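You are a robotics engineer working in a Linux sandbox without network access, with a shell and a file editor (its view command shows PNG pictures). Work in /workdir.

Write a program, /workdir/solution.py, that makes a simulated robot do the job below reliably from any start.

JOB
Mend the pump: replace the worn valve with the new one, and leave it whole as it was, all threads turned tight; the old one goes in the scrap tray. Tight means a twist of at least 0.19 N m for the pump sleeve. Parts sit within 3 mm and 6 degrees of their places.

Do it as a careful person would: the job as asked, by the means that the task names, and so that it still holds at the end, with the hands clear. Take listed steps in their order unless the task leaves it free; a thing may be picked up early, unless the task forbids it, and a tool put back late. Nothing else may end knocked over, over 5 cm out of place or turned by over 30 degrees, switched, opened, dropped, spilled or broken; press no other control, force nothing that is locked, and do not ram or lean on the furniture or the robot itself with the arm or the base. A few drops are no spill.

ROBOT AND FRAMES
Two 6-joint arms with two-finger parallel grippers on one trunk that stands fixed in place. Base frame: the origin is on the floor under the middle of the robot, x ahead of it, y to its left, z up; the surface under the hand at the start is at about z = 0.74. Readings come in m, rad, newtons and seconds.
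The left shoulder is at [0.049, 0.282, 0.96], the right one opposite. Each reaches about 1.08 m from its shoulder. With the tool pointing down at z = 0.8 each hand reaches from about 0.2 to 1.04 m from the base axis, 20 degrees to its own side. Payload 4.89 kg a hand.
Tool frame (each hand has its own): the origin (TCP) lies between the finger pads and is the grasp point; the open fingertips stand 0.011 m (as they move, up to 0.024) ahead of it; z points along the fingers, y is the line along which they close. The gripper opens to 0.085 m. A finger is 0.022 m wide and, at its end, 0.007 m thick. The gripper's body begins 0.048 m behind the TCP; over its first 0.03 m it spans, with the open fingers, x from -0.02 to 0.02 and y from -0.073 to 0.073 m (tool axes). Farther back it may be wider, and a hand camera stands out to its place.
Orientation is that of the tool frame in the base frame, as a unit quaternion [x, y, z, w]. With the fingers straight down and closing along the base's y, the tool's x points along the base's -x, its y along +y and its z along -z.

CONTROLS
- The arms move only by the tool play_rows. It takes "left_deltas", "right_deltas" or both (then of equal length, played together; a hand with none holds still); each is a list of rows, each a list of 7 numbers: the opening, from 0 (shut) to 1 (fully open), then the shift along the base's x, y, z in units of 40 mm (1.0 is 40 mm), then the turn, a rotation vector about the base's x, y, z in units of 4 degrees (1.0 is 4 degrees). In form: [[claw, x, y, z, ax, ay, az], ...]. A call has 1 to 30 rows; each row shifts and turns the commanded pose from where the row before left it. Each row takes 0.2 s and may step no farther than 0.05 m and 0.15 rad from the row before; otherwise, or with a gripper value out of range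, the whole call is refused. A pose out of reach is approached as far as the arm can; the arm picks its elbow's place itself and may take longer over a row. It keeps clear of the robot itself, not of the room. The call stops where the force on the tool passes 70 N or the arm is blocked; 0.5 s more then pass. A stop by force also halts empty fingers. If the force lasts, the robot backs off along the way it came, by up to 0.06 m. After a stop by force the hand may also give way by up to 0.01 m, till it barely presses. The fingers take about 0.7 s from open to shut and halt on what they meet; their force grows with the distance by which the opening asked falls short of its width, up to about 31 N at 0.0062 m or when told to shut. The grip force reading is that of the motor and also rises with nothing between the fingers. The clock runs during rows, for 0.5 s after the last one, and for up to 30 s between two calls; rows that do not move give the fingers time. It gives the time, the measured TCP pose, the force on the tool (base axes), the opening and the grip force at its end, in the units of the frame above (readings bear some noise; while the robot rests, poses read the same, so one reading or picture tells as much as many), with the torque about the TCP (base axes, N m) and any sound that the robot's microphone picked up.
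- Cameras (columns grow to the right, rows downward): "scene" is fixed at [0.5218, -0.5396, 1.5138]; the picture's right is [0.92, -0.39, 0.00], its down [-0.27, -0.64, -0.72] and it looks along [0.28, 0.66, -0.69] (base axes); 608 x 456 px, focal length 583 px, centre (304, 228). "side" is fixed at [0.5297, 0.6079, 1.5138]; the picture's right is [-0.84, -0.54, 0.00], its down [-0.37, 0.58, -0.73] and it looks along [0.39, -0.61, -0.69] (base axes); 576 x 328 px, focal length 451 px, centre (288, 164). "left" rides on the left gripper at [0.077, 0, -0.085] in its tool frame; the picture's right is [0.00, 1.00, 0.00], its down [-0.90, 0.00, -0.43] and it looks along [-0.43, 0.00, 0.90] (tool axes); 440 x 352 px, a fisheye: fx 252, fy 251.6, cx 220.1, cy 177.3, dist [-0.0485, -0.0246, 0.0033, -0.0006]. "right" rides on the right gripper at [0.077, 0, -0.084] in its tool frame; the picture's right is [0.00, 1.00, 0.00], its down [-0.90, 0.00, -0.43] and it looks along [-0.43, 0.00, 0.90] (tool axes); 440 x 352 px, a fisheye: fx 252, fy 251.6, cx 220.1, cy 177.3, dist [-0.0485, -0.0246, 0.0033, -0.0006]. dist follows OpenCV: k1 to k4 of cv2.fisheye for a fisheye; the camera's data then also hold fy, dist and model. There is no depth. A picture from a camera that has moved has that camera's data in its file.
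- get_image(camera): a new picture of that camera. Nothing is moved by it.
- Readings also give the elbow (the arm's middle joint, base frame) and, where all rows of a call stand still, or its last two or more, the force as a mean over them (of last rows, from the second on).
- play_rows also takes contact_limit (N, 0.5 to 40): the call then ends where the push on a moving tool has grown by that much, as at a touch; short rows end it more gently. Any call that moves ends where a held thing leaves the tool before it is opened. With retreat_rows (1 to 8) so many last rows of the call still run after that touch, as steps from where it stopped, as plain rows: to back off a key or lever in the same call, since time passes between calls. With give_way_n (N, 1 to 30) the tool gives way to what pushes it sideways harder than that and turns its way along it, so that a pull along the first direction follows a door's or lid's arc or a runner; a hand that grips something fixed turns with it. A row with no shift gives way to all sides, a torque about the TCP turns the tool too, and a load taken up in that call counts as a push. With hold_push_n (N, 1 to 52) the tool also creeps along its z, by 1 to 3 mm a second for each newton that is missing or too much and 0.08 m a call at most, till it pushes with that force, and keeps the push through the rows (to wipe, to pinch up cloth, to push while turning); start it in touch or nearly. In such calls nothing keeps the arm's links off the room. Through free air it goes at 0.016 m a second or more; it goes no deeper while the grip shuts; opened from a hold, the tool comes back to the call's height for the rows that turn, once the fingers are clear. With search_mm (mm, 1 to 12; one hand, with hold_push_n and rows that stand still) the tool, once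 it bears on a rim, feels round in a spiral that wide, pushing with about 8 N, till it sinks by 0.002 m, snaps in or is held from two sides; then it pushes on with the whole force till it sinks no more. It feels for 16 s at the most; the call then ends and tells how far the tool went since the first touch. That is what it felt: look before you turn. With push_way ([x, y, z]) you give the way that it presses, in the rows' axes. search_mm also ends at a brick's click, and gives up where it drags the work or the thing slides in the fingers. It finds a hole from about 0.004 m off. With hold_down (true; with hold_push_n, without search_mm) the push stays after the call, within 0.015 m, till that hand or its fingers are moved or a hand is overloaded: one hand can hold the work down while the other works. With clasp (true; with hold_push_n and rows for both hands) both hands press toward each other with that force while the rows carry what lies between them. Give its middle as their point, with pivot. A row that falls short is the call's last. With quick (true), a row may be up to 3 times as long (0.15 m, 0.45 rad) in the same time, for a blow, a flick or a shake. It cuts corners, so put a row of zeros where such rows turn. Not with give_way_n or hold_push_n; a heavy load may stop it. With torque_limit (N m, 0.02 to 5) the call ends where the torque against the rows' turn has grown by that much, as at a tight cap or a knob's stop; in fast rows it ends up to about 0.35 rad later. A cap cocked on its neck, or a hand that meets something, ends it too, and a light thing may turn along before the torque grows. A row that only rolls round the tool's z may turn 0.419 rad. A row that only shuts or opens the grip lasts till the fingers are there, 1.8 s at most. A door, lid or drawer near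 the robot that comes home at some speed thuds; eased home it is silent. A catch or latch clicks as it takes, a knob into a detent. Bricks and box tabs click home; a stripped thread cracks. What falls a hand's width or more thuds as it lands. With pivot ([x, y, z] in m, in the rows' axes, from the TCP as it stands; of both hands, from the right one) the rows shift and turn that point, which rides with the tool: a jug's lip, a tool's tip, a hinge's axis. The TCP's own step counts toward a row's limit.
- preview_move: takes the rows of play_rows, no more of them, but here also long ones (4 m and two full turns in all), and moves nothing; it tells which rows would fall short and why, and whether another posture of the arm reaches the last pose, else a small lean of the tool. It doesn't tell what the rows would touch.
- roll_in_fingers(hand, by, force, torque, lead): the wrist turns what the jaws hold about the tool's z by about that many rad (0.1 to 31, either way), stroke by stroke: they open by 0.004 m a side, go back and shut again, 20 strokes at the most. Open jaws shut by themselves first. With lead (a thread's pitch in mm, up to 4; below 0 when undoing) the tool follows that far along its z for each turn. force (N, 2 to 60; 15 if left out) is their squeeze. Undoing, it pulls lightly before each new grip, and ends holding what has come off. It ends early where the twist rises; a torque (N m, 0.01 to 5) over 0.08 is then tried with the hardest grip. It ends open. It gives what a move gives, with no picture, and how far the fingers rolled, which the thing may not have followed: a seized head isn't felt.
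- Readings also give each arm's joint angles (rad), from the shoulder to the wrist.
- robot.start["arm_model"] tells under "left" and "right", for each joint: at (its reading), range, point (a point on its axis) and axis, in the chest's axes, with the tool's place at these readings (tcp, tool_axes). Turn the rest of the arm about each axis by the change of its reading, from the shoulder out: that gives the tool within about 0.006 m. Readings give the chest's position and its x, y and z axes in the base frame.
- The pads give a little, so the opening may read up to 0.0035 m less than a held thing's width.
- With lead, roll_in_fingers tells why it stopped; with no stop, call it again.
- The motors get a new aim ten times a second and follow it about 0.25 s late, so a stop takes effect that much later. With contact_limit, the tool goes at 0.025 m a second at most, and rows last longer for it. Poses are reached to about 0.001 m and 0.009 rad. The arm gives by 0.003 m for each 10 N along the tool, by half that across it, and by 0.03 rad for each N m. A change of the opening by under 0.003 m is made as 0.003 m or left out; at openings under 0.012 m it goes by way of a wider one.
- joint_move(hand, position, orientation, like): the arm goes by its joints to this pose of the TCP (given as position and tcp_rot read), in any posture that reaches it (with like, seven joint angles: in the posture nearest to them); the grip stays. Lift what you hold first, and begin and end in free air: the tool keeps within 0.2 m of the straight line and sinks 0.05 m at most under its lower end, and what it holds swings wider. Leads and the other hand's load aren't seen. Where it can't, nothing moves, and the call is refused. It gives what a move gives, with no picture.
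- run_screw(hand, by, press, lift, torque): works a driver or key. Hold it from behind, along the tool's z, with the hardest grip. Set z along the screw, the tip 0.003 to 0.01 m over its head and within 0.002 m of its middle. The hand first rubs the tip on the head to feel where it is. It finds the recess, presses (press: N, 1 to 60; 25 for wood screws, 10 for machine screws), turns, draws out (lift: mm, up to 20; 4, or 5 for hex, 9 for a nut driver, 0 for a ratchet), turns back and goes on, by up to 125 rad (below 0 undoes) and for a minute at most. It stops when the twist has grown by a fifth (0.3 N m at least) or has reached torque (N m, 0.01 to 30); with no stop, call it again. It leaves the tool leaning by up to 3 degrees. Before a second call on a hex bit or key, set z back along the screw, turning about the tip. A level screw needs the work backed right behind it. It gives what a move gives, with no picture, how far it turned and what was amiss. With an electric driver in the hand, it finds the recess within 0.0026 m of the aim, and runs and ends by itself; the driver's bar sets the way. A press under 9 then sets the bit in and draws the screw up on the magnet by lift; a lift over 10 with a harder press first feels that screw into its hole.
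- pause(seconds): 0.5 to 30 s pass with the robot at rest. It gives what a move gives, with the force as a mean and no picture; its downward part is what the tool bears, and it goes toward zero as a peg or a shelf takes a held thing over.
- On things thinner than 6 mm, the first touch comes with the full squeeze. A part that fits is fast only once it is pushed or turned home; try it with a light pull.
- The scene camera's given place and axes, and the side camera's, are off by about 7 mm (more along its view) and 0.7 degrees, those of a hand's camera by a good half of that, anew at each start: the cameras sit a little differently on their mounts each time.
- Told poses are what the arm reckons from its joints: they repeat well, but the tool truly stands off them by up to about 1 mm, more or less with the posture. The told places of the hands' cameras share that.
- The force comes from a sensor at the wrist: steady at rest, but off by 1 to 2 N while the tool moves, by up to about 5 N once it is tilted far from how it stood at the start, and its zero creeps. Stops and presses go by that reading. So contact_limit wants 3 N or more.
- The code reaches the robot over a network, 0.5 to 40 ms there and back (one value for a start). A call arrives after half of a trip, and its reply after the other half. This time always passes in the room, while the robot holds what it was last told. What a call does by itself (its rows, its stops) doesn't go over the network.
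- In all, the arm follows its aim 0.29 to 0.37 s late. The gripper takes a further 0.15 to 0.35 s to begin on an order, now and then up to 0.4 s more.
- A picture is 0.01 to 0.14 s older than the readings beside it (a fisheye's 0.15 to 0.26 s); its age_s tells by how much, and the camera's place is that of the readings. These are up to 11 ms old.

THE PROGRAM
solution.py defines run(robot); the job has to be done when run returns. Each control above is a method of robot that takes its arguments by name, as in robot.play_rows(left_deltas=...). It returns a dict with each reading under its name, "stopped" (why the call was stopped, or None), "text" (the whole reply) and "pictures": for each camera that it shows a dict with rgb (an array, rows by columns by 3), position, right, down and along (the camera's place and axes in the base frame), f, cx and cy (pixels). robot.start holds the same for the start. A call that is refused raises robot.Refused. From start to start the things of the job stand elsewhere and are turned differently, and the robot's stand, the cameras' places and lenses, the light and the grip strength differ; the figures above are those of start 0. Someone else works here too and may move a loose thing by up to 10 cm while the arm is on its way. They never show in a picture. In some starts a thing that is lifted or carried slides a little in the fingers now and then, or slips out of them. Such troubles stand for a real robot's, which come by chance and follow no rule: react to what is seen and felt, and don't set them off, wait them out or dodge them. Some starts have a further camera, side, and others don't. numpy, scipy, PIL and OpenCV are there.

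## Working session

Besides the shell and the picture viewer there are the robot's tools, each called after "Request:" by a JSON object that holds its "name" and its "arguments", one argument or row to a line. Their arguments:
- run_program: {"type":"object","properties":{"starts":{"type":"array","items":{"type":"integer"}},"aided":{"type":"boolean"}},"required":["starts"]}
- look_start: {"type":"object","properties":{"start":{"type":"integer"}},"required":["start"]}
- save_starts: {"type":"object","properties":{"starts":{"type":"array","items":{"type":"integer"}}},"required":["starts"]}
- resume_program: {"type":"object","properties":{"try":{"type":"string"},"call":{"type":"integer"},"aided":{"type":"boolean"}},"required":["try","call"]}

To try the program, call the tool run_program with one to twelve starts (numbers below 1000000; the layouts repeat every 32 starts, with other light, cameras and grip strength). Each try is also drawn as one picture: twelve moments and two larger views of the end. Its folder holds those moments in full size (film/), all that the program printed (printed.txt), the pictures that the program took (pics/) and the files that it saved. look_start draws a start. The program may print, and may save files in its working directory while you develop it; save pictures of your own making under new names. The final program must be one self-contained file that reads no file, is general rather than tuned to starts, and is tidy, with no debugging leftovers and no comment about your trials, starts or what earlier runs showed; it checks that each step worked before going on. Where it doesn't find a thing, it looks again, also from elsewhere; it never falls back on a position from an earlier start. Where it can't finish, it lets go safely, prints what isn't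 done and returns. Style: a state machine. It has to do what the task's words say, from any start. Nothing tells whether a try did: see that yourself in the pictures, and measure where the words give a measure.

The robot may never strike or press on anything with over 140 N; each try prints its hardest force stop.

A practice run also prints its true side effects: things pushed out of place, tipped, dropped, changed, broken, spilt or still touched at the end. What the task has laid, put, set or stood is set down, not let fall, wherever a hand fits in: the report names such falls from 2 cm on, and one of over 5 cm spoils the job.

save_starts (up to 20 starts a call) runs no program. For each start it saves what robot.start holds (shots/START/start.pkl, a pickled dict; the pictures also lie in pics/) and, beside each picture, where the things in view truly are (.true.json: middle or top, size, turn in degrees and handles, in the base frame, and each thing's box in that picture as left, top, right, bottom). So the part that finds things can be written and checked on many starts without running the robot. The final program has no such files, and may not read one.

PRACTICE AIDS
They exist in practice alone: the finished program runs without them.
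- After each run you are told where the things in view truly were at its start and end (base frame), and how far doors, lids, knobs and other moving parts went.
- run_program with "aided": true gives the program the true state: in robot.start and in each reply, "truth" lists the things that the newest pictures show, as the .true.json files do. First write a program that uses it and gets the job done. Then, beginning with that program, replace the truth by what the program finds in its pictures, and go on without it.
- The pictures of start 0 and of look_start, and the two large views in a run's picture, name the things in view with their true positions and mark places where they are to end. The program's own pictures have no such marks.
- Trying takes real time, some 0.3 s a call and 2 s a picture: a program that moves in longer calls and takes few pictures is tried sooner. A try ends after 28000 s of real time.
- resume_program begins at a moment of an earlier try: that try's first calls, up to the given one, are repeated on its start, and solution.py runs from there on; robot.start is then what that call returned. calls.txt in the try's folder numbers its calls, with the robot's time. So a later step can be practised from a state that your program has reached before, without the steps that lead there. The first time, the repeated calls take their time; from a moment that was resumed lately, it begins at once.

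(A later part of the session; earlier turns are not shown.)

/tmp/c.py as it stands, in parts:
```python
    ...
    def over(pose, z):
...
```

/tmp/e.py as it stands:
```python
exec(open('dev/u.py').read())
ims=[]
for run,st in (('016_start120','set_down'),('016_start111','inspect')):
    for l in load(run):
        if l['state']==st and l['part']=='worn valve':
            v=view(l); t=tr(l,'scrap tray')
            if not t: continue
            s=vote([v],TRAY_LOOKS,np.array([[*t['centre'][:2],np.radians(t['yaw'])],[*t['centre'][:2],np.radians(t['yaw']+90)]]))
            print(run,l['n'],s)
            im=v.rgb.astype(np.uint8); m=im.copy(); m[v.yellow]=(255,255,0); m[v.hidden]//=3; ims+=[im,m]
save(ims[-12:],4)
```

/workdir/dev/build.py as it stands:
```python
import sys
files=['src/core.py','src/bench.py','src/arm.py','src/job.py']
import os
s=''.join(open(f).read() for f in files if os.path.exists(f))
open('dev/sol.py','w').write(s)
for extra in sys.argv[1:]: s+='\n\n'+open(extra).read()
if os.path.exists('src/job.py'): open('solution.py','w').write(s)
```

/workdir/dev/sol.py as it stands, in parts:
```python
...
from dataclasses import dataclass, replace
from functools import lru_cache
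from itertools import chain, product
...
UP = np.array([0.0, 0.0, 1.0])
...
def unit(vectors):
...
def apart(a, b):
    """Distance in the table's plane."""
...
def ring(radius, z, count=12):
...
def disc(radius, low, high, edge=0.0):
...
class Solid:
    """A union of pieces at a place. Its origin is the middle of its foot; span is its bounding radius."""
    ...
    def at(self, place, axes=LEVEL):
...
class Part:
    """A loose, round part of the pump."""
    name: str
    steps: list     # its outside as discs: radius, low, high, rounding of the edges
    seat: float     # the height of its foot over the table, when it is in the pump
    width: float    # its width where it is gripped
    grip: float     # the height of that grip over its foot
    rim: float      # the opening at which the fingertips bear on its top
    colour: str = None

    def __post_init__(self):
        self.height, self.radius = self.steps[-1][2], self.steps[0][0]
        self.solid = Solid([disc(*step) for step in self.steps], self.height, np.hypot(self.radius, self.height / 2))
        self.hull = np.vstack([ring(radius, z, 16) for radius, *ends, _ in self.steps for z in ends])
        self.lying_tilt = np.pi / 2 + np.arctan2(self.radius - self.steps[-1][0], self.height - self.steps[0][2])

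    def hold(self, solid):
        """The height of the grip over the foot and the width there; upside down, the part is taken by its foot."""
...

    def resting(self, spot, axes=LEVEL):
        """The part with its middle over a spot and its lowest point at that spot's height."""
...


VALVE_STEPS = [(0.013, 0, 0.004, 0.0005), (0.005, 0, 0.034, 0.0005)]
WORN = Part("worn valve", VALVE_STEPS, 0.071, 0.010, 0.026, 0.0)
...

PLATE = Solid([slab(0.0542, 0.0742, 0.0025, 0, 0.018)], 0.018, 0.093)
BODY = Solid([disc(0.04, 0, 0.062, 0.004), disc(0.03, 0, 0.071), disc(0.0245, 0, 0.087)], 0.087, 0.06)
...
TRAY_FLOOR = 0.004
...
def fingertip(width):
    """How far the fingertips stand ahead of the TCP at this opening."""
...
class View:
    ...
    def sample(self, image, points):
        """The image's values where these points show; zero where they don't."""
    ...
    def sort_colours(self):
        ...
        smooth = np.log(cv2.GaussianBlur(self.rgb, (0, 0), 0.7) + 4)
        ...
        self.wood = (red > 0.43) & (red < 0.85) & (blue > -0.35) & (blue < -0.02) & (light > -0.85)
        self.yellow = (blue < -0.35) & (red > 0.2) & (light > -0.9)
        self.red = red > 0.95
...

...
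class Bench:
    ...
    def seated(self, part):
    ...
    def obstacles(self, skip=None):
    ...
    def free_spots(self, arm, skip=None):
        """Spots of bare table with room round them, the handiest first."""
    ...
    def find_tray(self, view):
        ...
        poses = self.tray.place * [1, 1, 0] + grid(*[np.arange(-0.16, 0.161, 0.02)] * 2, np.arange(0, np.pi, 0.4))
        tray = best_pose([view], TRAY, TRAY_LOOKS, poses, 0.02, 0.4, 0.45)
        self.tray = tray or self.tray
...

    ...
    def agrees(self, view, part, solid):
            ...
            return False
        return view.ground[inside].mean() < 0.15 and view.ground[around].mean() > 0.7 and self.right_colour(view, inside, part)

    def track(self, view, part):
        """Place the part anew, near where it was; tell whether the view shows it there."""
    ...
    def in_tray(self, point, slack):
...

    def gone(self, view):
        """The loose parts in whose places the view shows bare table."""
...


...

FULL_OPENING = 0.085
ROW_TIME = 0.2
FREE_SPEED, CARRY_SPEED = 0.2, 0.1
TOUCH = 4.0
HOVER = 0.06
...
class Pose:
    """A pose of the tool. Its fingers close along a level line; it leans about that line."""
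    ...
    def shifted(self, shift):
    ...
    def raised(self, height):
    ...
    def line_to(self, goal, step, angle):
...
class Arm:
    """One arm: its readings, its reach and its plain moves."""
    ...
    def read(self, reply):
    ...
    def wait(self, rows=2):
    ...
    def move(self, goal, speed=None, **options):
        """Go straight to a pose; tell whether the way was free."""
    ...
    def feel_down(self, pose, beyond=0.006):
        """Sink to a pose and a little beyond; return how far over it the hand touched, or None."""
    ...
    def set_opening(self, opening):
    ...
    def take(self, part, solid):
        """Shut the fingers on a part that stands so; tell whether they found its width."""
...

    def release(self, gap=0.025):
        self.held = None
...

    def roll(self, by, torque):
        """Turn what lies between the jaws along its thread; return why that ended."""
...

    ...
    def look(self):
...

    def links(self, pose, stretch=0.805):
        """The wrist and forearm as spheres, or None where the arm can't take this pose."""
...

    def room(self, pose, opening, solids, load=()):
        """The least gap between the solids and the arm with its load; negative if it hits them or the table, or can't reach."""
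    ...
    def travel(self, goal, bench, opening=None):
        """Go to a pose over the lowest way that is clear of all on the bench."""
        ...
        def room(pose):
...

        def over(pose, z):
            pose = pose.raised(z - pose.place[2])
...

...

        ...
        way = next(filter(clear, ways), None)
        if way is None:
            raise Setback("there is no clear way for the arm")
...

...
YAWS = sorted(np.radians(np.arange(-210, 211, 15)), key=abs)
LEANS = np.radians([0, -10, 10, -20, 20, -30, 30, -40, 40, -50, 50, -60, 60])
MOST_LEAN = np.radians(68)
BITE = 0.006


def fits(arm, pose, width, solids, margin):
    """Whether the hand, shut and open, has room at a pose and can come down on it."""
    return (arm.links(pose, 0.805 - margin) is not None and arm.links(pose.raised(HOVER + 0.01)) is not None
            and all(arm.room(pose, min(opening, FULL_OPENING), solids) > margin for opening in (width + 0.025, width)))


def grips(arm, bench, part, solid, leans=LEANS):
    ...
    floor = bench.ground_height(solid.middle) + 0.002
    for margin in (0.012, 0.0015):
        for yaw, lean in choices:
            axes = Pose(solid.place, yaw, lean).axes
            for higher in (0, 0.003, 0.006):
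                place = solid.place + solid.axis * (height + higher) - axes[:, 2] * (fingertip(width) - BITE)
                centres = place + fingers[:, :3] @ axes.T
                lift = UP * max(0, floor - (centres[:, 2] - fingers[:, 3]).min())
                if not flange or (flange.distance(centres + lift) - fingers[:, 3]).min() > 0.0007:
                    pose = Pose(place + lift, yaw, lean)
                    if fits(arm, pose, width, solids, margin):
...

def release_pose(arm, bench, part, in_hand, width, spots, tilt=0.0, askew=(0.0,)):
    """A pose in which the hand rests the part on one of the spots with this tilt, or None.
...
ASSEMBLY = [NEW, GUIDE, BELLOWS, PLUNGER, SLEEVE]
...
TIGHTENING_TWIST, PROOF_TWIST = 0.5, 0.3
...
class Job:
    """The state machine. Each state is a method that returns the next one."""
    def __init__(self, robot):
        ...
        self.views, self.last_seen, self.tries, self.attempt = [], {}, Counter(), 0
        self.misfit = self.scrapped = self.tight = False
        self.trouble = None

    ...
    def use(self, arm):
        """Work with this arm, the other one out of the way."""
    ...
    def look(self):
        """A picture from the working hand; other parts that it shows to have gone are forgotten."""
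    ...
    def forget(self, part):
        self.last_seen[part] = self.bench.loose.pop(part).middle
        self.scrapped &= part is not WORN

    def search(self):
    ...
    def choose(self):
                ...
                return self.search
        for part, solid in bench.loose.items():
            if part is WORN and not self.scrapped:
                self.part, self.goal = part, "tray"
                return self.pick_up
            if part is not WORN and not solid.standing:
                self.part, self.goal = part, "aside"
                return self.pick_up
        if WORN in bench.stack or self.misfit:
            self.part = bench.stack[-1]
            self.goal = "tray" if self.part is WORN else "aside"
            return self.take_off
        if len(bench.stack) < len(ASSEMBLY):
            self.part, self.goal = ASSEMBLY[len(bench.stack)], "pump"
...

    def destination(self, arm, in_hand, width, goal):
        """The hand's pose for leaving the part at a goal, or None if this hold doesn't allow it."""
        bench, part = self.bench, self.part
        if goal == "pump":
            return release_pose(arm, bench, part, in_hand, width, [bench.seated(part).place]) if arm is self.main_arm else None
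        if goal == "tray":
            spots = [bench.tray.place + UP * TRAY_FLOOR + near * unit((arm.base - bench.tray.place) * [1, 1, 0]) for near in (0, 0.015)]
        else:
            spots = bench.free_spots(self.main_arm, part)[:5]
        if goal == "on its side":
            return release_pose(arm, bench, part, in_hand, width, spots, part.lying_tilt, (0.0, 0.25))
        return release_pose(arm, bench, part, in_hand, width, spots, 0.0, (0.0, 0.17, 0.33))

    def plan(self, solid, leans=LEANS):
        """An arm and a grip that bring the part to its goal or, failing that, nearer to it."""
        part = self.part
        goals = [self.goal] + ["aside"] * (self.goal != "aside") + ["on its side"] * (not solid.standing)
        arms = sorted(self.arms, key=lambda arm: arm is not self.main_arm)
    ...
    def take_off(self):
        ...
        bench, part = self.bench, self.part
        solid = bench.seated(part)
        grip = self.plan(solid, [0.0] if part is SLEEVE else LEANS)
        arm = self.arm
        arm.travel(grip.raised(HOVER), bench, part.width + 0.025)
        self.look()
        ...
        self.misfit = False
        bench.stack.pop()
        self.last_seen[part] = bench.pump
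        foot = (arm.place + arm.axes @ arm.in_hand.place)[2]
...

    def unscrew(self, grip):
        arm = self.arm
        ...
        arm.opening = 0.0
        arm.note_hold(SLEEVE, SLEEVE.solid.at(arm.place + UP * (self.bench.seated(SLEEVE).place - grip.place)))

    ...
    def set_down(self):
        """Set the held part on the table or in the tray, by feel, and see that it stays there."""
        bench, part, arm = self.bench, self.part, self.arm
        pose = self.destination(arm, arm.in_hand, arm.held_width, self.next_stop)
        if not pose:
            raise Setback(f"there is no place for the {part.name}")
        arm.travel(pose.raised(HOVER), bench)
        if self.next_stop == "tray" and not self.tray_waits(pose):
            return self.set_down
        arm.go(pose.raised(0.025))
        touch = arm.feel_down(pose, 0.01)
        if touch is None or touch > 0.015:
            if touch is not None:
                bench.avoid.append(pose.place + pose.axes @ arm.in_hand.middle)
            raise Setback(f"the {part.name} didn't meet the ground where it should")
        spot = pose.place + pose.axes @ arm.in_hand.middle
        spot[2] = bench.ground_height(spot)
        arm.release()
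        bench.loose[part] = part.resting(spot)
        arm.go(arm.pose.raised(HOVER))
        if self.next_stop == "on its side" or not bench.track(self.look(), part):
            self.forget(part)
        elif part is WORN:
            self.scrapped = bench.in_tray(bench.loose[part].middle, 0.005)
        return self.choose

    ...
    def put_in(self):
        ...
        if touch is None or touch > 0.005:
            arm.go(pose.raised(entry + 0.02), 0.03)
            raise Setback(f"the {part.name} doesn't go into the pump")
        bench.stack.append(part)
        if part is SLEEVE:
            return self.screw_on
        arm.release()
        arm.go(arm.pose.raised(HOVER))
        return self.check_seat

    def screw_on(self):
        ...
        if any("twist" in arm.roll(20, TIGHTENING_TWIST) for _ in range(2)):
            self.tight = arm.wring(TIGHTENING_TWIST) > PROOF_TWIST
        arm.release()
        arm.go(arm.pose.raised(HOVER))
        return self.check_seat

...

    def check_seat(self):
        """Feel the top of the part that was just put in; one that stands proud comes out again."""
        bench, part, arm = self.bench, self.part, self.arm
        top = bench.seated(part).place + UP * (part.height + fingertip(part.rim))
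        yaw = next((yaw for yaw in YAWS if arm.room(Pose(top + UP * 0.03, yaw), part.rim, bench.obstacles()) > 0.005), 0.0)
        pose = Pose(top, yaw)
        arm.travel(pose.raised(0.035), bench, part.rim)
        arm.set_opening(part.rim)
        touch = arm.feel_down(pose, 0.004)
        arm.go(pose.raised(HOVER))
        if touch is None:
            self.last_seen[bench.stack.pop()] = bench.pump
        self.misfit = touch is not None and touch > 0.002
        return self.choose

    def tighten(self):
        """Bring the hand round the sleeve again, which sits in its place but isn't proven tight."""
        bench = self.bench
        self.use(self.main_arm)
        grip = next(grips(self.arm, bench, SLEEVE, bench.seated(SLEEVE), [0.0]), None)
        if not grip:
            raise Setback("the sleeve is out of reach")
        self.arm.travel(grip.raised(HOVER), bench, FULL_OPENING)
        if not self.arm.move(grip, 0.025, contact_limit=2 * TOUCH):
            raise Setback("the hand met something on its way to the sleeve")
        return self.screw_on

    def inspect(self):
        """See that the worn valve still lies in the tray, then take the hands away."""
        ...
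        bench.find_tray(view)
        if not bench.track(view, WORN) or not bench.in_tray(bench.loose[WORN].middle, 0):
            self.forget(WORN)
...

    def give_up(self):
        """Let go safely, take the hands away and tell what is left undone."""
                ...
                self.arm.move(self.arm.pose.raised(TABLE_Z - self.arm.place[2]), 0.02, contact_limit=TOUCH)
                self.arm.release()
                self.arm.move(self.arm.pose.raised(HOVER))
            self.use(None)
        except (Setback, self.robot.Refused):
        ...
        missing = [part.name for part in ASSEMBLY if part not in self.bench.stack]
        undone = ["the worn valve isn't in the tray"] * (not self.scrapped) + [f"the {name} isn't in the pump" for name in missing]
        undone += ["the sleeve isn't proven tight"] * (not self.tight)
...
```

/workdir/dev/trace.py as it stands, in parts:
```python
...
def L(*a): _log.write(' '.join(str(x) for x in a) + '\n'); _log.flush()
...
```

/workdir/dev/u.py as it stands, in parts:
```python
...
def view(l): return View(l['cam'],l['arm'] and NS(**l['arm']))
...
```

```bash
cd /workdir && cat > dev/ed.py <<'EOF'
class F:
    def __init__(s,n): s.p=f'/workdir/src/{n}.py'; s.s=open(s.p).read()
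    def rep(s,a,b):
        assert s.s.count(a)==1,(s.s.count(a),a); s.s=s.s.replace(a,b); s.save()
    def between(s,a,b,new):
        i=s.s.index(a); j=s.s.index(b,i); s.s=s.s[:i]+new+s.s[j:]; s.save()
    def save(s): open(s.p,'w').write(s.s)
core,bench,arm,job=map(F,('core','bench','arm','job'))
EOF
python3 - <<'EOF'
exec(open('/workdir/dev/ed.py').read())
core.rep("    steps: list     # its outside as discs: radius, low, high, rounding of the edges\n",
"    steps: list     # its outside as discs from the foot up: radius, height, rounding of the edges\n    hem: float      # the lowest band of it, which mirrors the table and so doesn't show\n")
core.between("        self.height, self.radius = self.steps[-1][2]","    def resting",'''        (self.radius, self.flange, _), (top_radius, self.height, _) = self.steps[0], self.steps[-1]
        pieces = [disc(radius, self.hem, height, edge) for radius, height, edge in self.steps]
        self.solid = Solid(pieces, self.height, np.hypot(self.radius, self.height / 2))
        self.hull = np.vstack([ring(radius, z, 16) for radius, height, _ in self.steps for z in (0, height)])
        self.lying_tilt = np.pi / 2 + np.arctan2(self.radius - top_radius, self.height - self.flange)

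    def hold(self, solid):
        """The height of the grip over the foot and the width there; upside down, the part is taken by its foot."""
        return (self.flange * 0.4, 2 * self.radius) if solid.inverted else (self.grip, self.width)

''')
core.between("VALVE_STEPS =","PLATE = Solid",'''VALVE_STEPS = [(0.013, 0.004, 0.0005), (0.005, 0.034, 0.0005)]
WORN = Part("worn valve", VALVE_STEPS, 0.002, 0.071, 0.010, 0.026, 0.0)
NEW = Part("new valve", VALVE_STEPS, 0.002, 0.071, 0.010, 0.026, 0.0, "red")
GUIDE = Part("valve guide", [(0.0195, 0.004, 0.0002), (0.0105, 0.028, 0.0005)], 0.0035, 0.075, 0.021, 0.021, 0.015)
BELLOWS = Part("pump bellows", [(0.0185, 0.046, 0.001)], 0.002, 0.079, 0.038, 0.026, 0.024)
PLUNGER = Part("pump plunger", [(0.023, 0.013, 0.001), (0.018, 0.034, 0.0015)], 0.001, 0.118, 0.0365, 0.021, 0.014, "blue")
SLEEVE = Part("pump sleeve", [(0.028, 0.062, 0.002)], 0.001, 0.071, 0.056, 0.036, 0.043)

''')
core.rep("self.yellow = (blue < -0.35) & (red > 0.2)","self.yellow = (blue < np.clip(light - 0.3, -0.35, -0.2)) & (red > 0.2)")
bench.rep("view.ground[inside].mean() < 0.15 and view.ground[around].mean() > 0.7","view.ground[inside].mean() < 0.3 and view.ground[around].mean() > 0.65")
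bench.rep("poses, 0.02, 0.4, 0.45)","poses, 0.02, 0.4, 0.35)")
arm.between("        def over(pose, z):","        if way is None:",'''        def over(pose, z, stretch):
            pose = pose.raised(z - pose.place[2])
            for _ in range(25):
                if self.links(pose, stretch) is not None:
                    break
                pose = pose.shifted(0.01 * unit((self.base - pose.place) * [1, 1, 0]))
            return pose

        def clear(way, gap):
            first, last = min(gap, room(self.pose) - 0.003), np.clip(room(goal) - 0.004, 0, gap)
            leasts = [first, gap, last] if len(way) > 2 else [last]
            return all(room(pose) >= least for a, b, least in zip(way, way[1:], leasts) for pose in a.line_to(b, 0.015, 0.15))

        heights = np.arange(max(self.place[2], goal.place[2]), 1.26, 0.02)
        ways = (way for gap, stretch in product((0.015, 0.005), (FULL_STRETCH, 0.76, 0.7))
                for way in chain([[self.pose, goal]], ([self.pose, over(self.pose, z, stretch), over(goal, z, stretch), goal] for z in heights))
                if clear(way, gap))
        way = next(ways, None)
''')
arm.rep("def links(self, pose, stretch=0.805)","def links(self, pose, stretch=FULL_STRETCH)")
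arm.rep("FULL_OPENING = 0.085\n","FULL_OPENING, FULL_STRETCH = 0.085, 0.805\n")
arm.rep("arm.links(pose, 0.805 - margin)","arm.links(pose, FULL_STRETCH - margin)")
arm.rep("tilt=0.0, askew=(0.0,)):","margins, tilt=0.0, askew=(0.0,)):")
arm.rep('''    for margin in (0.012, 0.0015):
        for lean in leans:
            for spot in spots:
                for yaw in YAWS:
                    axes = Pose(spot, yaw, lean).axes
                    pose = Pose(part.resting(spot, axes @ in_hand.axes).place - axes @ in_hand.place, yaw, lean)
                    if fits(arm, pose, width, solids, margin):
                        return pose
''','''    for margin, lean, spot, yaw in product(margins, leans, spots, YAWS):
        axes = Pose(spot, yaw, lean).axes
        pose = Pose(part.resting(spot, axes @ in_hand.axes).place - axes @ in_hand.place, yaw, lean)
        if fits(arm, pose, width, solids, margin):
            return pose
''')
arm.rep("    for margin in (0.012, 0.0015):\n        for yaw, lean in choices:","    for margin in MARGINS:\n        for yaw, lean in choices:")
arm.rep("BITE = 0.006\n","MARGINS = (0.012, 0.0015)\nBITE = 0.006\n")
job.between("    def destination","    def plan",'''    def destination(self, arm, in_hand, width, goal):
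        """The hand's pose for leaving the part at a goal, or None if this hold doesn't allow it.

        Once the part is in the hand, less room will do than was asked for in planning.
        """
        bench, part = self.bench, self.part
        release = partial(release_pose, arm, bench, part, in_hand, width, MARGINS + (0.0,) * bool(arm.held))
        if goal == "pump":
            return release([bench.seated(part).place]) if arm is self.main_arm else None
        if goal == "tray":
            inward = unit((arm.base - bench.tray.place) * [1, 1, 0])
            spots = [bench.tray.place + UP * TRAY_FLOOR + near * inward for near in ((0, 0.01, 0.02) if arm.held else (0,))]
        else:
            spots = bench.free_spots(self.main_arm, part)
        return release(spots, part.lying_tilt, (0.0, 0.25)) if goal == "on its side" else release(spots, 0.0, (0.0, 0.17, 0.33))

''')
arm.rep("in_hand, width, spots, margins, tilt","in_hand, width, margins, spots, tilt")
core.rep("from functools import lru_cache","from functools import lru_cache, partial")
EOF
python3 dev/build.py dev/trace.py; python3 /tmp/d.py | tail -6; python3 /tmp/e.py; cat dev/t_plan.py | head -50
```

```text
pump sleeve 34 [0.03 0.03 0.97] [0.06 0.06 1.  ] [0.01 0.01 0.82]
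pump plunger 33 [0.   0.   0.97] [0.02 0.02 1.  ] [0.   0.   0.77]
pump bellows 33 [0.03 0.   0.95] [0.13 0.02 1.  ] [0.   0.   0.89]
valve guide 45 [0.   0.   0.98] [0.02 0.02 1.  ] [0.   0.   0.84]
worn valve 23 [0.05 0.02 0.99] [0.1 0.1 1. ] [0.   0.   0.81]
new valve 31 [0.   0.   0.84] [0.02 0.01 0.98] [0.  0.  0.4]
016_start120 146 [0.69 0.  ]
016_start120 149 [ 0.75 -0.03]
016_start120 175 [0.59 0.03]
016_start120 184 [ 0.59 -0.06]
016_start111 349 [0.72 0.31]
import sys,pickle,time,glob,json; sys.path[:0]=['dev']
from sol import *
from types import SimpleNamespace as NS
S=pickle.load(open('shots/18/start.pkl','rb'))
robot=NS(start=S,Refused=KeyError); j=Job(robot); b=j.bench
b.pump=np.array([.81,-.3,.74]); b.leaflet=LEAFLET.at([.586,-.327,.74],turn(UP*np.radians(92))); a=j.arms[1]
knob=UP*(KNOB_FOOT+KNOB.height)
P=[j.viewpoint(a,b.pump+knob,d,y,l) for d,y,l in ((.25,0,0),(.15,1.6,0),(.15,0,-.3),(.15,-1.6,0),(.15,0,0))]
for p in P: print(np.round(p.place,3),round(p.yaw,2),round(p.lean,2),a.room(p,.085,b.obstacles()))
for z in (0.93,0.97,1.01,1.05):
    print(z,[round(a.room(p,.085,b.obstacles()),3) for p in P[1].raised(z-P[1].place[2]).line_to(P[2].raised(z-P[2].place[2]),.015,.15)])
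```

```bash
cd /workdir && python3 - <<'EOF'
exec(open('/workdir/dev/ed.py').read())
job.rep("        self.misfit = self.scrapped = self.tight = False\n",
"""        self.sound = 0          # how many of the parts in the pump, from the lowest up, are right and felt to be seated
        self.proud = 0.0        # how far the topmost one stands over its seat
        self.misfits, self.tight = Counter(), False
""")
job.rep("        self.scrapped &= part is not WORN\n","")
job.between("        for part, solid in bench.loose.items():\n            if part is WORN and not","        if len(bench.stack) < len(ASSEMBLY)",'''        for part, solid in bench.loose.items():
            if not (bench.scrapped() if part is WORN else solid.standing):
                self.part, self.goal = part, "tray" if part is WORN else "aside"
                return self.pick_up
        if len(bench.stack) > self.sound:
            self.part = bench.stack[-1]
            self.goal = "tray" if self.part is WORN else "aside"
            return self.take_off
''')
job.between("        solid = bench.seated(part)\n        grip = self.plan","        bench.stack.pop()\n        self.last",'''        solid = part.solid.at(bench.seated(part).place + UP * self.proud)
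        grip = self.plan(solid, [0.0] if part is SLEEVE else LEANS)
        arm = self.arm
        arm.travel(grip.raised(HOVER), bench, part.width + 0.025)
        self.look()
        if not arm.move(grip, 0.025, contact_limit=2 * TOUCH) or not arm.take(part, solid):
            arm.withdraw()
            return self.check_seat
        if part is SLEEVE:
            self.unscrew(grip, solid)
        self.proud = 0.0
''')
job.rep("def unscrew(self, grip):","def unscrew(self, grip, solid):")
job.rep("SLEEVE.solid.at(arm.place + UP * (self.bench.seated(SLEEVE).place - grip.place))","solid.at(arm.place + UP * (solid.place - grip.place))")
job.rep('''        arm.release()
        bench.loose[part] = part.resting(spot)
        arm.go(arm.pose.raised(HOVER))
        if self.next_stop == "on its side" or not bench.track(self.look(), part):
            self.forget(part)
        elif part is WORN:
            self.scrapped = bench.in_tray(bench.loose[part].middle, 0.005)
''','''        bench.loose[part] = part.resting(spot)
        arm.withdraw()
        if self.next_stop == "on its side" or not bench.track(self.look(), part):
            self.forget(part)
''')
job.rep('''            arm.go(pose.raised(entry + 0.02), 0.03)
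            raise''','''            self.note_misfit()
            arm.go(pose.raised(entry + 0.02), 0.03)
            raise''')
job.rep('''            return self.screw_on
        arm.release()
        arm.go(arm.pose.raised(HOVER))
''','''            return self.screw_on
        arm.withdraw()
''')
job.rep('''> PROOF_TWIST
        arm.release()
        arm.go(arm.pose.raised(HOVER))
''','''> PROOF_TWIST
        arm.withdraw()
''')
job.between("    def check_seat","    def tighten",'''    def check_seat(self):
        """Feel for the top of the part that should be topmost in the pump."""
        bench, part = self.bench, self.part
        self.use(self.main_arm)
        arm, top = self.arm, bench.seated(part).place + UP * (part.height + fingertip(part.rim))
        yaw = next((yaw for yaw in YAWS if arm.room(Pose(top + UP * 0.03, yaw), part.rim, bench.obstacles()) > 0.005), 0.0)
        pose = Pose(top, yaw)
        arm.travel(pose.raised(np.clip(arm.place[2] - top[2], 0.035, 0.09)), bench, part.rim)
        arm.set_opening(part.rim)
        touch = arm.feel_down(pose, 0.004)
        arm.go(pose.raised(HOVER + (touch or 0)))
        self.proud = touch if touch and touch > 0.002 else 0.0
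        if touch is None:
            self.last_seen[bench.stack.pop()] = bench.pump
            self.sound = min(self.sound, len(bench.stack))
        elif self.proud:
            self.note_misfit()
        elif bench.stack == ASSEMBLY[:self.sound + 1]:
            self.sound += 1
        return self.choose

    def note_misfit(self):
        """The part doesn't seat. Every second time, the one below it is doubted too."""
        self.misfits[self.part] += 1
        below = ASSEMBLY.index(self.part) if self.part is not WORN else 0
        self.sound = np.clip(below - (self.misfits[self.part] % 2 == 0), 0, self.sound)

''')
job.rep('''        if not bench.track(view, WORN) or not bench.in_tray(bench.loose[WORN].middle, 0):''','''        if not bench.track(view, WORN) or not bench.scrapped():''')
job.between("        arm = self.arm\n        if self.bench.plate is None","    def give_up",'''        bench, part, arm = self.bench, self.part, self.arm
        if bench.spout is None:
            return self.survey
        arm.wait()
        if arm.held:
            arm.go(arm.pose.raised(0.03), 0.05)
            self.next_stop = "aside"
            return self.set_down
        dropped = arm.opening == 0 and part not in bench.stack and part not in bench.loose
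        arm.withdraw()
        if dropped:
            self.last_seen[part] = arm.place
            if apart(arm.place, bench.pump) < 0.04 and ASSEMBLY[len(bench.stack)].seat == part.seat:
                bench.stack.append(part)
                return self.check_seat
        return self.choose

''')
job.rep('''                self.arm.release()
                self.arm.move(self.arm.pose.raised(HOVER))
''','''                self.arm.withdraw()
''')
job.rep('(not self.scrapped)','(not self.bench.scrapped())')
bench.rep('''    def gone(self''','''    def scrapped(self):
        return WORN in self.loose and self.in_tray(self.loose[WORN].middle, 0)

    def gone(self''')
arm.between("    def release(self","    def roll",'''    def withdraw(self):
        """Let go of whatever the fingers hold and rise clear of it, as far as the arm reaches."""
        self.held = None
        self.set_opening(self.width + 0.025)
        self.wait(1)
        for height in (HOVER, HOVER / 2):
            if self.links(self.pose.raised(height)) is not None:
                return self.go(self.pose.raised(height))

''')
EOF
cat > dev/drop.py <<'EOF'
# dev only: lets a part fall on purpose, to practise the recovery
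import random, os
_play = Arm.play
_D = {}
def _scenario(robot):
    seed = int(robot.start['pictures']['scene']['rgb'].astype(int).sum())
    r = random.Random(seed + SALT)
    _D.update(part=r.choice(DROP_PARTS), mode=r.choice(DROP_MODES), r=r, left=DROP_TIMES)
    L('SCENARIO', _D['part'].name, _D['mode'])
def _let_go(a):
    _D['left'] -= 1
    L('   DROP at', np.round(a.place, 3), 'call', _T['n'])
    k = a.side + '_deltas'
    a.robot.play_rows(**{k: [[min(1, a.width / .085 + .3), 0, 0, 0, 0, 0, 0]] * 2})
    a.robot.pause(seconds=1.5)
    a.wait(3)
_go = Arm.go
def go(a, goal, speed=None):
    if not _D: _scenario(a.robot)
    st = _T.get('state'); r = _D['r']; mode = _D['mode']; j = _T['job']
    if _D['left'] and a.held is _D['part'] and not _D.get('busy'):
        far = apart(a.place, goal.place) > 0.05
        frac = lambda k: Pose(a.place + k * (goal.place - a.place), a.pose.yaw + k * (goal.yaw - a.pose.yaw), a.pose.lean + k * (goal.lean - a.pose.lean))
        if mode == 'lift' and st in ('take_off',) or mode == 'lift' and st == 'pick_up' and a.held is NEW:
            _go(a, frac(r.uniform(.3, 1)), speed); _let_go(a)
        if mode == 'carry' and far and st in ('set_down', 'put_in') and (st == 'put_in' or r.random() < .5):
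            _go(a, frac(r.uniform(0.05, .95)), speed); _let_go(a)
        if mode == 'edge' and far and st == 'put_in':
            _go(a, frac(1 - r.uniform(0.002, .03) / apart(a.place, goal.place)), speed); _let_go(a)
        if mode in ('tilt', 'flip') and far and (st == 'set_down' or a.held is NEW):
            _go(a, goal if st == 'set_down' else frac(0.1), speed)
            for yaw in r.sample(list(YAWS), len(YAWS)):
                p = Pose(a.place + UP * r.uniform(0, .04), yaw, -1.15)
                if a.room(p, a.width, j.bench.obstacles()) > 0.02:
                    _D['busy'] = True
                    try: a.travel(p, j.bench)
                    except Setback: continue
                    finally: _D['busy'] = False
                    _let_go(a)
    return _go(a, goal, speed)
Arm.go = go
if EARLY:
    _ch = Job.choose
    def choose(self):
        s = _ch(self); p = _D.get('part')
        if _D and not _D['left'] and (p in self.bench.stack[:self.sound] or p is WORN and self.bench.scrapped() or EARLY > 1 and p in self.bench.loose and self.bench.loose[p].standing):
            L('RECOVERED', _T.get(p.name)); return None
        return s
    Job.choose = choose
EOF
cat > /tmp/cfg.py <<'EOF'
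SALT, DROP_TIMES, EARLY = 0, 1, 2
DROP_PARTS, DROP_MODES = [SLEEVE, PLUNGER, BELLOWS, GUIDE, WORN, NEW], ['tilt']
EOF
cat > dev/sum.sh <<'EOF'
#!/bin/bash
# usage: sum.sh NNN [pattern]
for d in /workdir/runs/$1_*; do echo "--- $(basename $d)"; grep -E "${2:-SCENARIO|DROP|!!|False|round|wring|sound|END|identify|RECOVERED|Traceback|give_up}" $d/log.txt | cut -c1-${3:-150} | uniq -c | sed 's/^ *1 //' | head -${4:-30}; done
EOF
chmod +x dev/sum.sh; python3 dev/build.py dev/trace.py /tmp/cfg.py dev/drop.py; python3 -c "import ast;ast.parse(open('solution.py').read())"; python3 -m pyflakes dev/sol.py 2>&1 | head
```

```text
python3.13: No module named pyflakes
```

Request:
{"name": "run_program", "arguments": {
  "starts": [114,103,104,105,106,107,108,109,110,112,116,118],
  "aided": true
}}

```text
start 114: the program ran to its end; ended at 284 s after 148 calls; force stops 0; side effects: none; picture: runs/018_start114/film.png
truly, at the start (base frame, m): new valve middle [0.739, -0.224, 0.757], turned 111.0 degrees; pump plunger middle [0.81, -0.3, 0.875], turned 90.0 degrees; pump sleeve middle [0.81, -0.3, 0.842], turned 90.0 degrees; scrap tray top [0.846, -0.124, 0.744], turned 102.0 degrees; pump leaflet middle [0.583, -0.326, 0.873], turned 92.0 degrees
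truly, at the end (base frame, m): new valve middle [0.739, -0.224, 0.757], turned 111.0 degrees; valve guide middle [0.81, -0.3, 0.829], turned 90.0 degrees; pump bellows middle [0.73, 0.01, 0.763], turned -105.0 degrees; pump plunger middle [0.839, -0.6, 0.757], turned 105.0 degrees; pump sleeve middle [0.88, -0.46, 0.771], turned 90.0 degrees; scrap tray top [0.846, -0.124, 0.744], turned 102.0 degrees; pump leaflet middle [0.583, -0.326, 0.873], turned 92.0 degrees
Stopped, because the step 'take_off' kept failing. Not done: the worn valve isn't in the tray; the new valve isn't in the pump; the pump bellows isn't in the pump; the pump plunger isn't in the pump; the pump sleeve isn't in the pump; the sleeve isn't proven tight.

start 103: the program ran to its end; ended at 255 s after 129 calls; force stops 0; side effects: none; picture: runs/018_start103/film.png
truly, at the start (base frame, m): new valve middle [0.909, 0.036, 0.757], turned -31.0 degrees; pump plunger middle [0.79, 0.15, 0.875], turned -90.0 degrees; pump sleeve middle [0.79, 0.15, 0.842], turned -90.0 degrees; scrap tray top [0.79, -0.117, 0.744], turned -91.0 degrees; scrap tray middle [0.79, -0.117, 0.751], turned -91.0 degrees
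truly, at the end (base frame, m): new valve middle [0.909, 0.036, 0.757], turned -31.0 degrees; pump bellows middle [0.79, 0.15, 0.842], turned -90.0 degrees; pump plunger middle [0.797, 0.311, 0.757], turned 22.0 degrees; pump sleeve middle [0.65, 0.15, 0.771], turned -89.0 degrees; scrap tray top [0.79, -0.117, 0.744], turned -91.0 degrees; pump leaflet middle [1.09, 0.054, 0.873], turned -98.0 degrees; scrap tray middle [0.79, -0.117, 0.751], turned -91.0 degrees

start 104: the program ran to its end; ended at 326 s after 174 calls; force stops 0; side effects: pump valve worn was dropped, not set down; picture: runs/018_start104/film.png
truly, at the start (base frame, m): new valve middle [0.735, 0.133, 0.757], turned -101.0 degrees; pump plunger middle [0.84, 0.2, 0.875], turned -90.0 degrees; pump sleeve middle [0.84, 0.2, 0.842], turned -90.0 degrees; scrap tray top [0.953, 0.043, 0.744], turned -80.0 degrees
truly, at the end (base frame, m): new valve middle [0.735, 0.133, 0.757], turned -101.0 degrees; valve guide middle [0.76, 0.04, 0.754], turned -90.0 degrees; pump bellows middle [0.729, 0.33, 0.763], turned -93.0 degrees; pump plunger middle [0.84, 0.36, 0.757], turned -90.0 degrees; pump sleeve middle [0.699, 0.22, 0.771], turned -90.0 degrees; worn valve middle [0.641, 0.119, 0.757], turned -118.0 degrees; scrap tray top [0.953, 0.043, 0.744], turned -80.0 degrees; scrap tray middle [0.953, 0.043, 0.751], turned -80.0 degrees

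start 105: the program ran to its end; ended at 311 s after 169 calls; force stops 0; side effects: none; picture: runs/018_start105/film.png
truly, at the start (base frame, m): new valve middle [0.855, 0.18, 0.757], turned 103.0 degrees; pump plunger middle [0.74, 0.15, 0.875], turned -90.0 degrees; pump sleeve middle [0.74, 0.15, 0.842], turned -90.0 degrees; scrap tray top [0.787, -0.161, 0.744], turned -97.0 degrees; scrap tray middle [0.787, -0.161, 0.751], turned -97.0 degrees
truly, at the end (base frame, m): new valve middle [0.855, 0.18, 0.757], turned 103.0 degrees; pump bellows middle [0.74, 0.15, 0.842], turned -90.0 degrees; pump plunger middle [0.74, 0.15, 0.875], turned -90.0 degrees; pump sleeve middle [0.58, 0.148, 0.771], turned -129.0 degrees; scrap tray top [0.787, -0.161, 0.744], turned -97.0 degrees; scrap tray middle [0.787, -0.161, 0.751], turned -97.0 degrees

start 106: the program ran to its end; ended at 285 s after 151 calls; force stops 0; side effects: none; picture: runs/018_start106/film.png
truly, at the start (base frame, m): new valve middle [0.799, -0.006, 0.757], turned 128.0 degrees; pump plunger middle [0.89, 0.15, 0.875], turned -90.0 degrees; pump sleeve middle [0.89, 0.15, 0.842], turned -90.0 degrees; scrap tray top [0.93, -0.158, 0.744], turned -83.0 degrees
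truly, at the end (base frame, m): new valve middle [0.799, -0.006, 0.757], turned 128.0 degrees; pump bellows middle [0.89, 0.15, 0.842], turned -90.0 degrees; pump plunger middle [0.89, 0.15, 0.875], turned -90.0 degrees; pump sleeve middle [0.749, 0.158, 0.771], turned 14.0 degrees; scrap tray top [0.93, -0.158, 0.744], turned -83.0 degrees; scrap tray middle [0.93, -0.158, 0.751], turned -83.0 degrees; pump leaflet middle [1.173, 0.164, 0.873], turned -97.0 degrees

start 107: the program ran to its end; ended at 189 s after 81 calls; force stops 0; side effects: none; picture: runs/018_start107/film.png
truly, at the start (base frame, m): new valve middle [0.8, 0.074, 0.757], turned 164.0 degrees; pump plunger middle [0.69, 0.1, 0.875], turned -90.0 degrees; pump sleeve middle [0.69, 0.1, 0.842], turned -90.0 degrees; scrap tray top [0.613, -0.092, 0.744], turned 99.0 degrees; scrap tray middle [0.613, -0.092, 0.751], turned 99.0 degrees
truly, at the end (base frame, m): new valve middle [0.8, 0.074, 0.757], turned 164.0 degrees; pump bellows middle [0.69, 0.1, 0.842], turned -90.0 degrees; pump plunger middle [0.69, 0.1, 0.875], turned -90.0 degrees; pump sleeve middle [0.423, -0.122, 0.771], turned -55.0 degrees; scrap tray top [0.613, -0.092, 0.744], turned 99.0 degrees; scrap tray middle [0.613, -0.092, 0.751], turned 99.0 degrees

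start 108: the program ran to its end; ended at 254 s after 126 calls; force stops 0; side effects: none; picture: runs/018_start108/film.png
truly, at the start (base frame, m): new valve middle [0.925, 0.027, 0.757], turned 136.0 degrees; pump plunger middle [0.74, 0.2, 0.875], turned -90.0 degrees; pump sleeve middle [0.74, 0.2, 0.842], turned -90.0 degrees; scrap tray top [0.712, -0.048, 0.744], turned 91.0 degrees; scrap tray middle [0.712, -0.048, 0.751], turned 91.0 degrees
truly, at the end (base frame, m): new valve middle [0.925, 0.027, 0.757], turned 136.0 degrees; valve guide middle [0.74, 0.2, 0.829], turned -90.0 degrees; pump bellows middle [0.62, 0.068, 0.763], turned 163.0 degrees; pump plunger middle [0.739, 0.36, 0.757], turned -90.0 degrees; pump sleeve middle [0.6, 0.201, 0.771], turned -90.0 degrees; worn valve middle [0.74, 0.2, 0.828], turned -90.0 degrees; scrap tray top [0.712, -0.048, 0.744], turned 91.0 degrees; scrap tray middle [0.712, -0.048, 0.751], turned 91.0 degrees

start 109: the program ran to its end; ended at 245 s after 120 calls; force stops 0; side effects: none; picture: runs/018_start109/film.png
truly, at the start (base frame, m): new valve middle [0.95, 0.077, 0.757], turned -101.0 degrees; pump plunger middle [0.79, 0.1, 0.875], turned -90.0 degrees; pump sleeve middle [0.79, 0.1, 0.842], turned -90.0 degrees; scrap tray top [0.787, -0.212, 0.744], turned 128.0 degrees; scrap tray middle [0.787, -0.212, 0.751], turned 128.0 degrees
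truly, at the end (base frame, m): new valve middle [0.95, 0.077, 0.757], turned -101.0 degrees; valve guide middle [0.79, 0.101, 0.829], turned -91.0 degrees; pump bellows middle [0.667, 0.215, 0.763], turned -60.0 degrees; pump plunger middle [0.79, 0.259, 0.757], turned -90.0 degrees; pump sleeve middle [0.649, 0.097, 0.771], turned -92.0 degrees; worn valve middle [0.79, 0.1, 0.828], turned -90.0 degrees; scrap tray top [0.787, -0.212, 0.744], turned 128.0 degrees

start 110: the program ran to its end; ended at 292 s after 149 calls; force stops 0; side effects: pump valve worn was dropped, not set down; picture: runs/018_start110/film.png
truly, at the start (base frame, m): new valve middle [0.88, 0.119, 0.757], turned -31.0 degrees; pump plunger middle [0.79, 0.2, 0.875], turned -90.0 degrees; pump sleeve middle [0.79, 0.2, 0.842], turned -90.0 degrees; scrap tray top [0.829, -0.072, 0.744], turned -102.0 degrees; scrap tray middle [0.829, -0.072, 0.751], turned -102.0 degrees
truly, at the end (base frame, m): new valve middle [0.88, 0.119, 0.757], turned -31.0 degrees; valve guide middle [0.669, 0.32, 0.754], turned -89.0 degrees; pump bellows middle [0.671, 0.08, 0.763], turned -90.0 degrees; pump plunger middle [0.79, 0.36, 0.757], turned -90.0 degrees; pump sleeve middle [0.65, 0.2, 0.771], turned -90.0 degrees; worn valve middle [0.804, -0.057, 0.753], turned -55.0 degrees; scrap tray top [0.829, -0.072, 0.744], turned -102.0 degrees; scrap tray middle [0.829, -0.072, 0.751], turned -102.0 degrees; pump leaflet middle [1.078, 0.063, 0.873], turned -81.0 degrees

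start 112: the program ran to its end; ended at 293 s after 165 calls; force stops 0; side effects: pump valve worn was dropped, not set down; picture: runs/018_start112/film.png
truly, at the start (base frame, m): new valve middle [0.777, -0.001, 0.757], turned -99.0 degrees; pump plunger middle [0.69, 0.1, 0.875], turned -90.0 degrees; pump sleeve middle [0.69, 0.1, 0.842], turned -90.0 degrees; scrap tray top [0.655, -0.089, 0.744], turned -107.0 degrees; scrap tray middle [0.655, -0.089, 0.751], turned -107.0 degrees
truly, at the end (base frame, m): new valve middle [0.777, -0.001, 0.757], turned -99.0 degrees; valve guide middle [0.539, -0.009, 0.754], turned -90.0 degrees; pump bellows middle [0.579, 0.23, 0.763], turned -90.0 degrees; pump plunger middle [0.679, 0.261, 0.757], turned -91.0 degrees; pump sleeve middle [0.549, 0.101, 0.771], turned -90.0 degrees; worn valve middle [0.669, -0.039, 0.759], turned 173.0 degrees; scrap tray top [0.655, -0.089, 0.744], turned -107.0 degrees
Stopped, because no grip on the worn valve is in reach. Not done: the worn valve isn't in the tray; the new valve isn't in the pump; the valve guide isn't in the pump; the pump bellows isn't in the pump; the pump plunger isn't in the pump; the pump sleeve isn't in the pump; the sleeve isn't proven tight.

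start 116: the program ran to its end; ended at 221 s after 106 calls; force stops 0; side effects: none; picture: runs/018_start116/film.png
truly, at the start (base frame, m): new valve middle [0.912, 0.046, 0.757], turned 67.0 degrees; pump plunger middle [0.84, 0.2, 0.875], turned -90.0 degrees; pump sleeve middle [0.84, 0.2, 0.842], turned -90.0 degrees; scrap tray top [0.813, 0.035, 0.744], turned 102.0 degrees; scrap tray middle [0.813, 0.035, 0.751], turned 102.0 degrees
truly, at the end (base frame, m): new valve middle [0.912, 0.046, 0.757], turned 67.0 degrees; valve guide middle [0.84, 0.2, 0.829], turned -90.0 degrees; pump bellows middle [0.654, 0.238, 0.763], turned 42.0 degrees; pump plunger middle [0.839, 0.36, 0.757], turned -90.0 degrees; pump sleeve middle [0.7, 0.198, 0.771], turned -90.0 degrees; worn valve middle [0.84, 0.2, 0.828], turned -90.0 degrees; scrap tray top [0.813, 0.035, 0.744], turned 102.0 degrees; scrap tray middle [0.813, 0.035, 0.751], turned 102.0 degrees; pump leaflet middle [1.077, 0.089, 0.873], turned -86.0 degrees

start 118: the program ran to its end; ended at 177 s after 73 calls; force stops 0; side effects: none; picture: runs/018_start118/film.png
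truly, at the start (base frame, m): new valve middle [0.855, -0.123, 0.757], turned -22.0 degrees; pump plunger middle [0.79, 0.05, 0.875], turned -90.0 degrees; pump sleeve middle [0.79, 0.05, 0.842], turned -90.0 degrees; scrap tray top [0.699, -0.12, 0.744], turned 159.0 degrees; scrap tray middle [0.699, -0.12, 0.751], turned 159.0 degrees
truly, at the end (base frame, m): new valve middle [0.855, -0.123, 0.757], turned -22.0 degrees; pump bellows middle [0.79, 0.05, 0.842], turned -90.0 degrees; pump plunger middle [0.79, 0.05, 0.875], turned -90.0 degrees; pump sleeve middle [0.633, 0.135, 0.771], turned -176.0 degrees; scrap tray top [0.699, -0.12, 0.744], turned 159.0 degrees; scrap tray middle [0.699, -0.12, 0.751], turned 159.0 degrees
```

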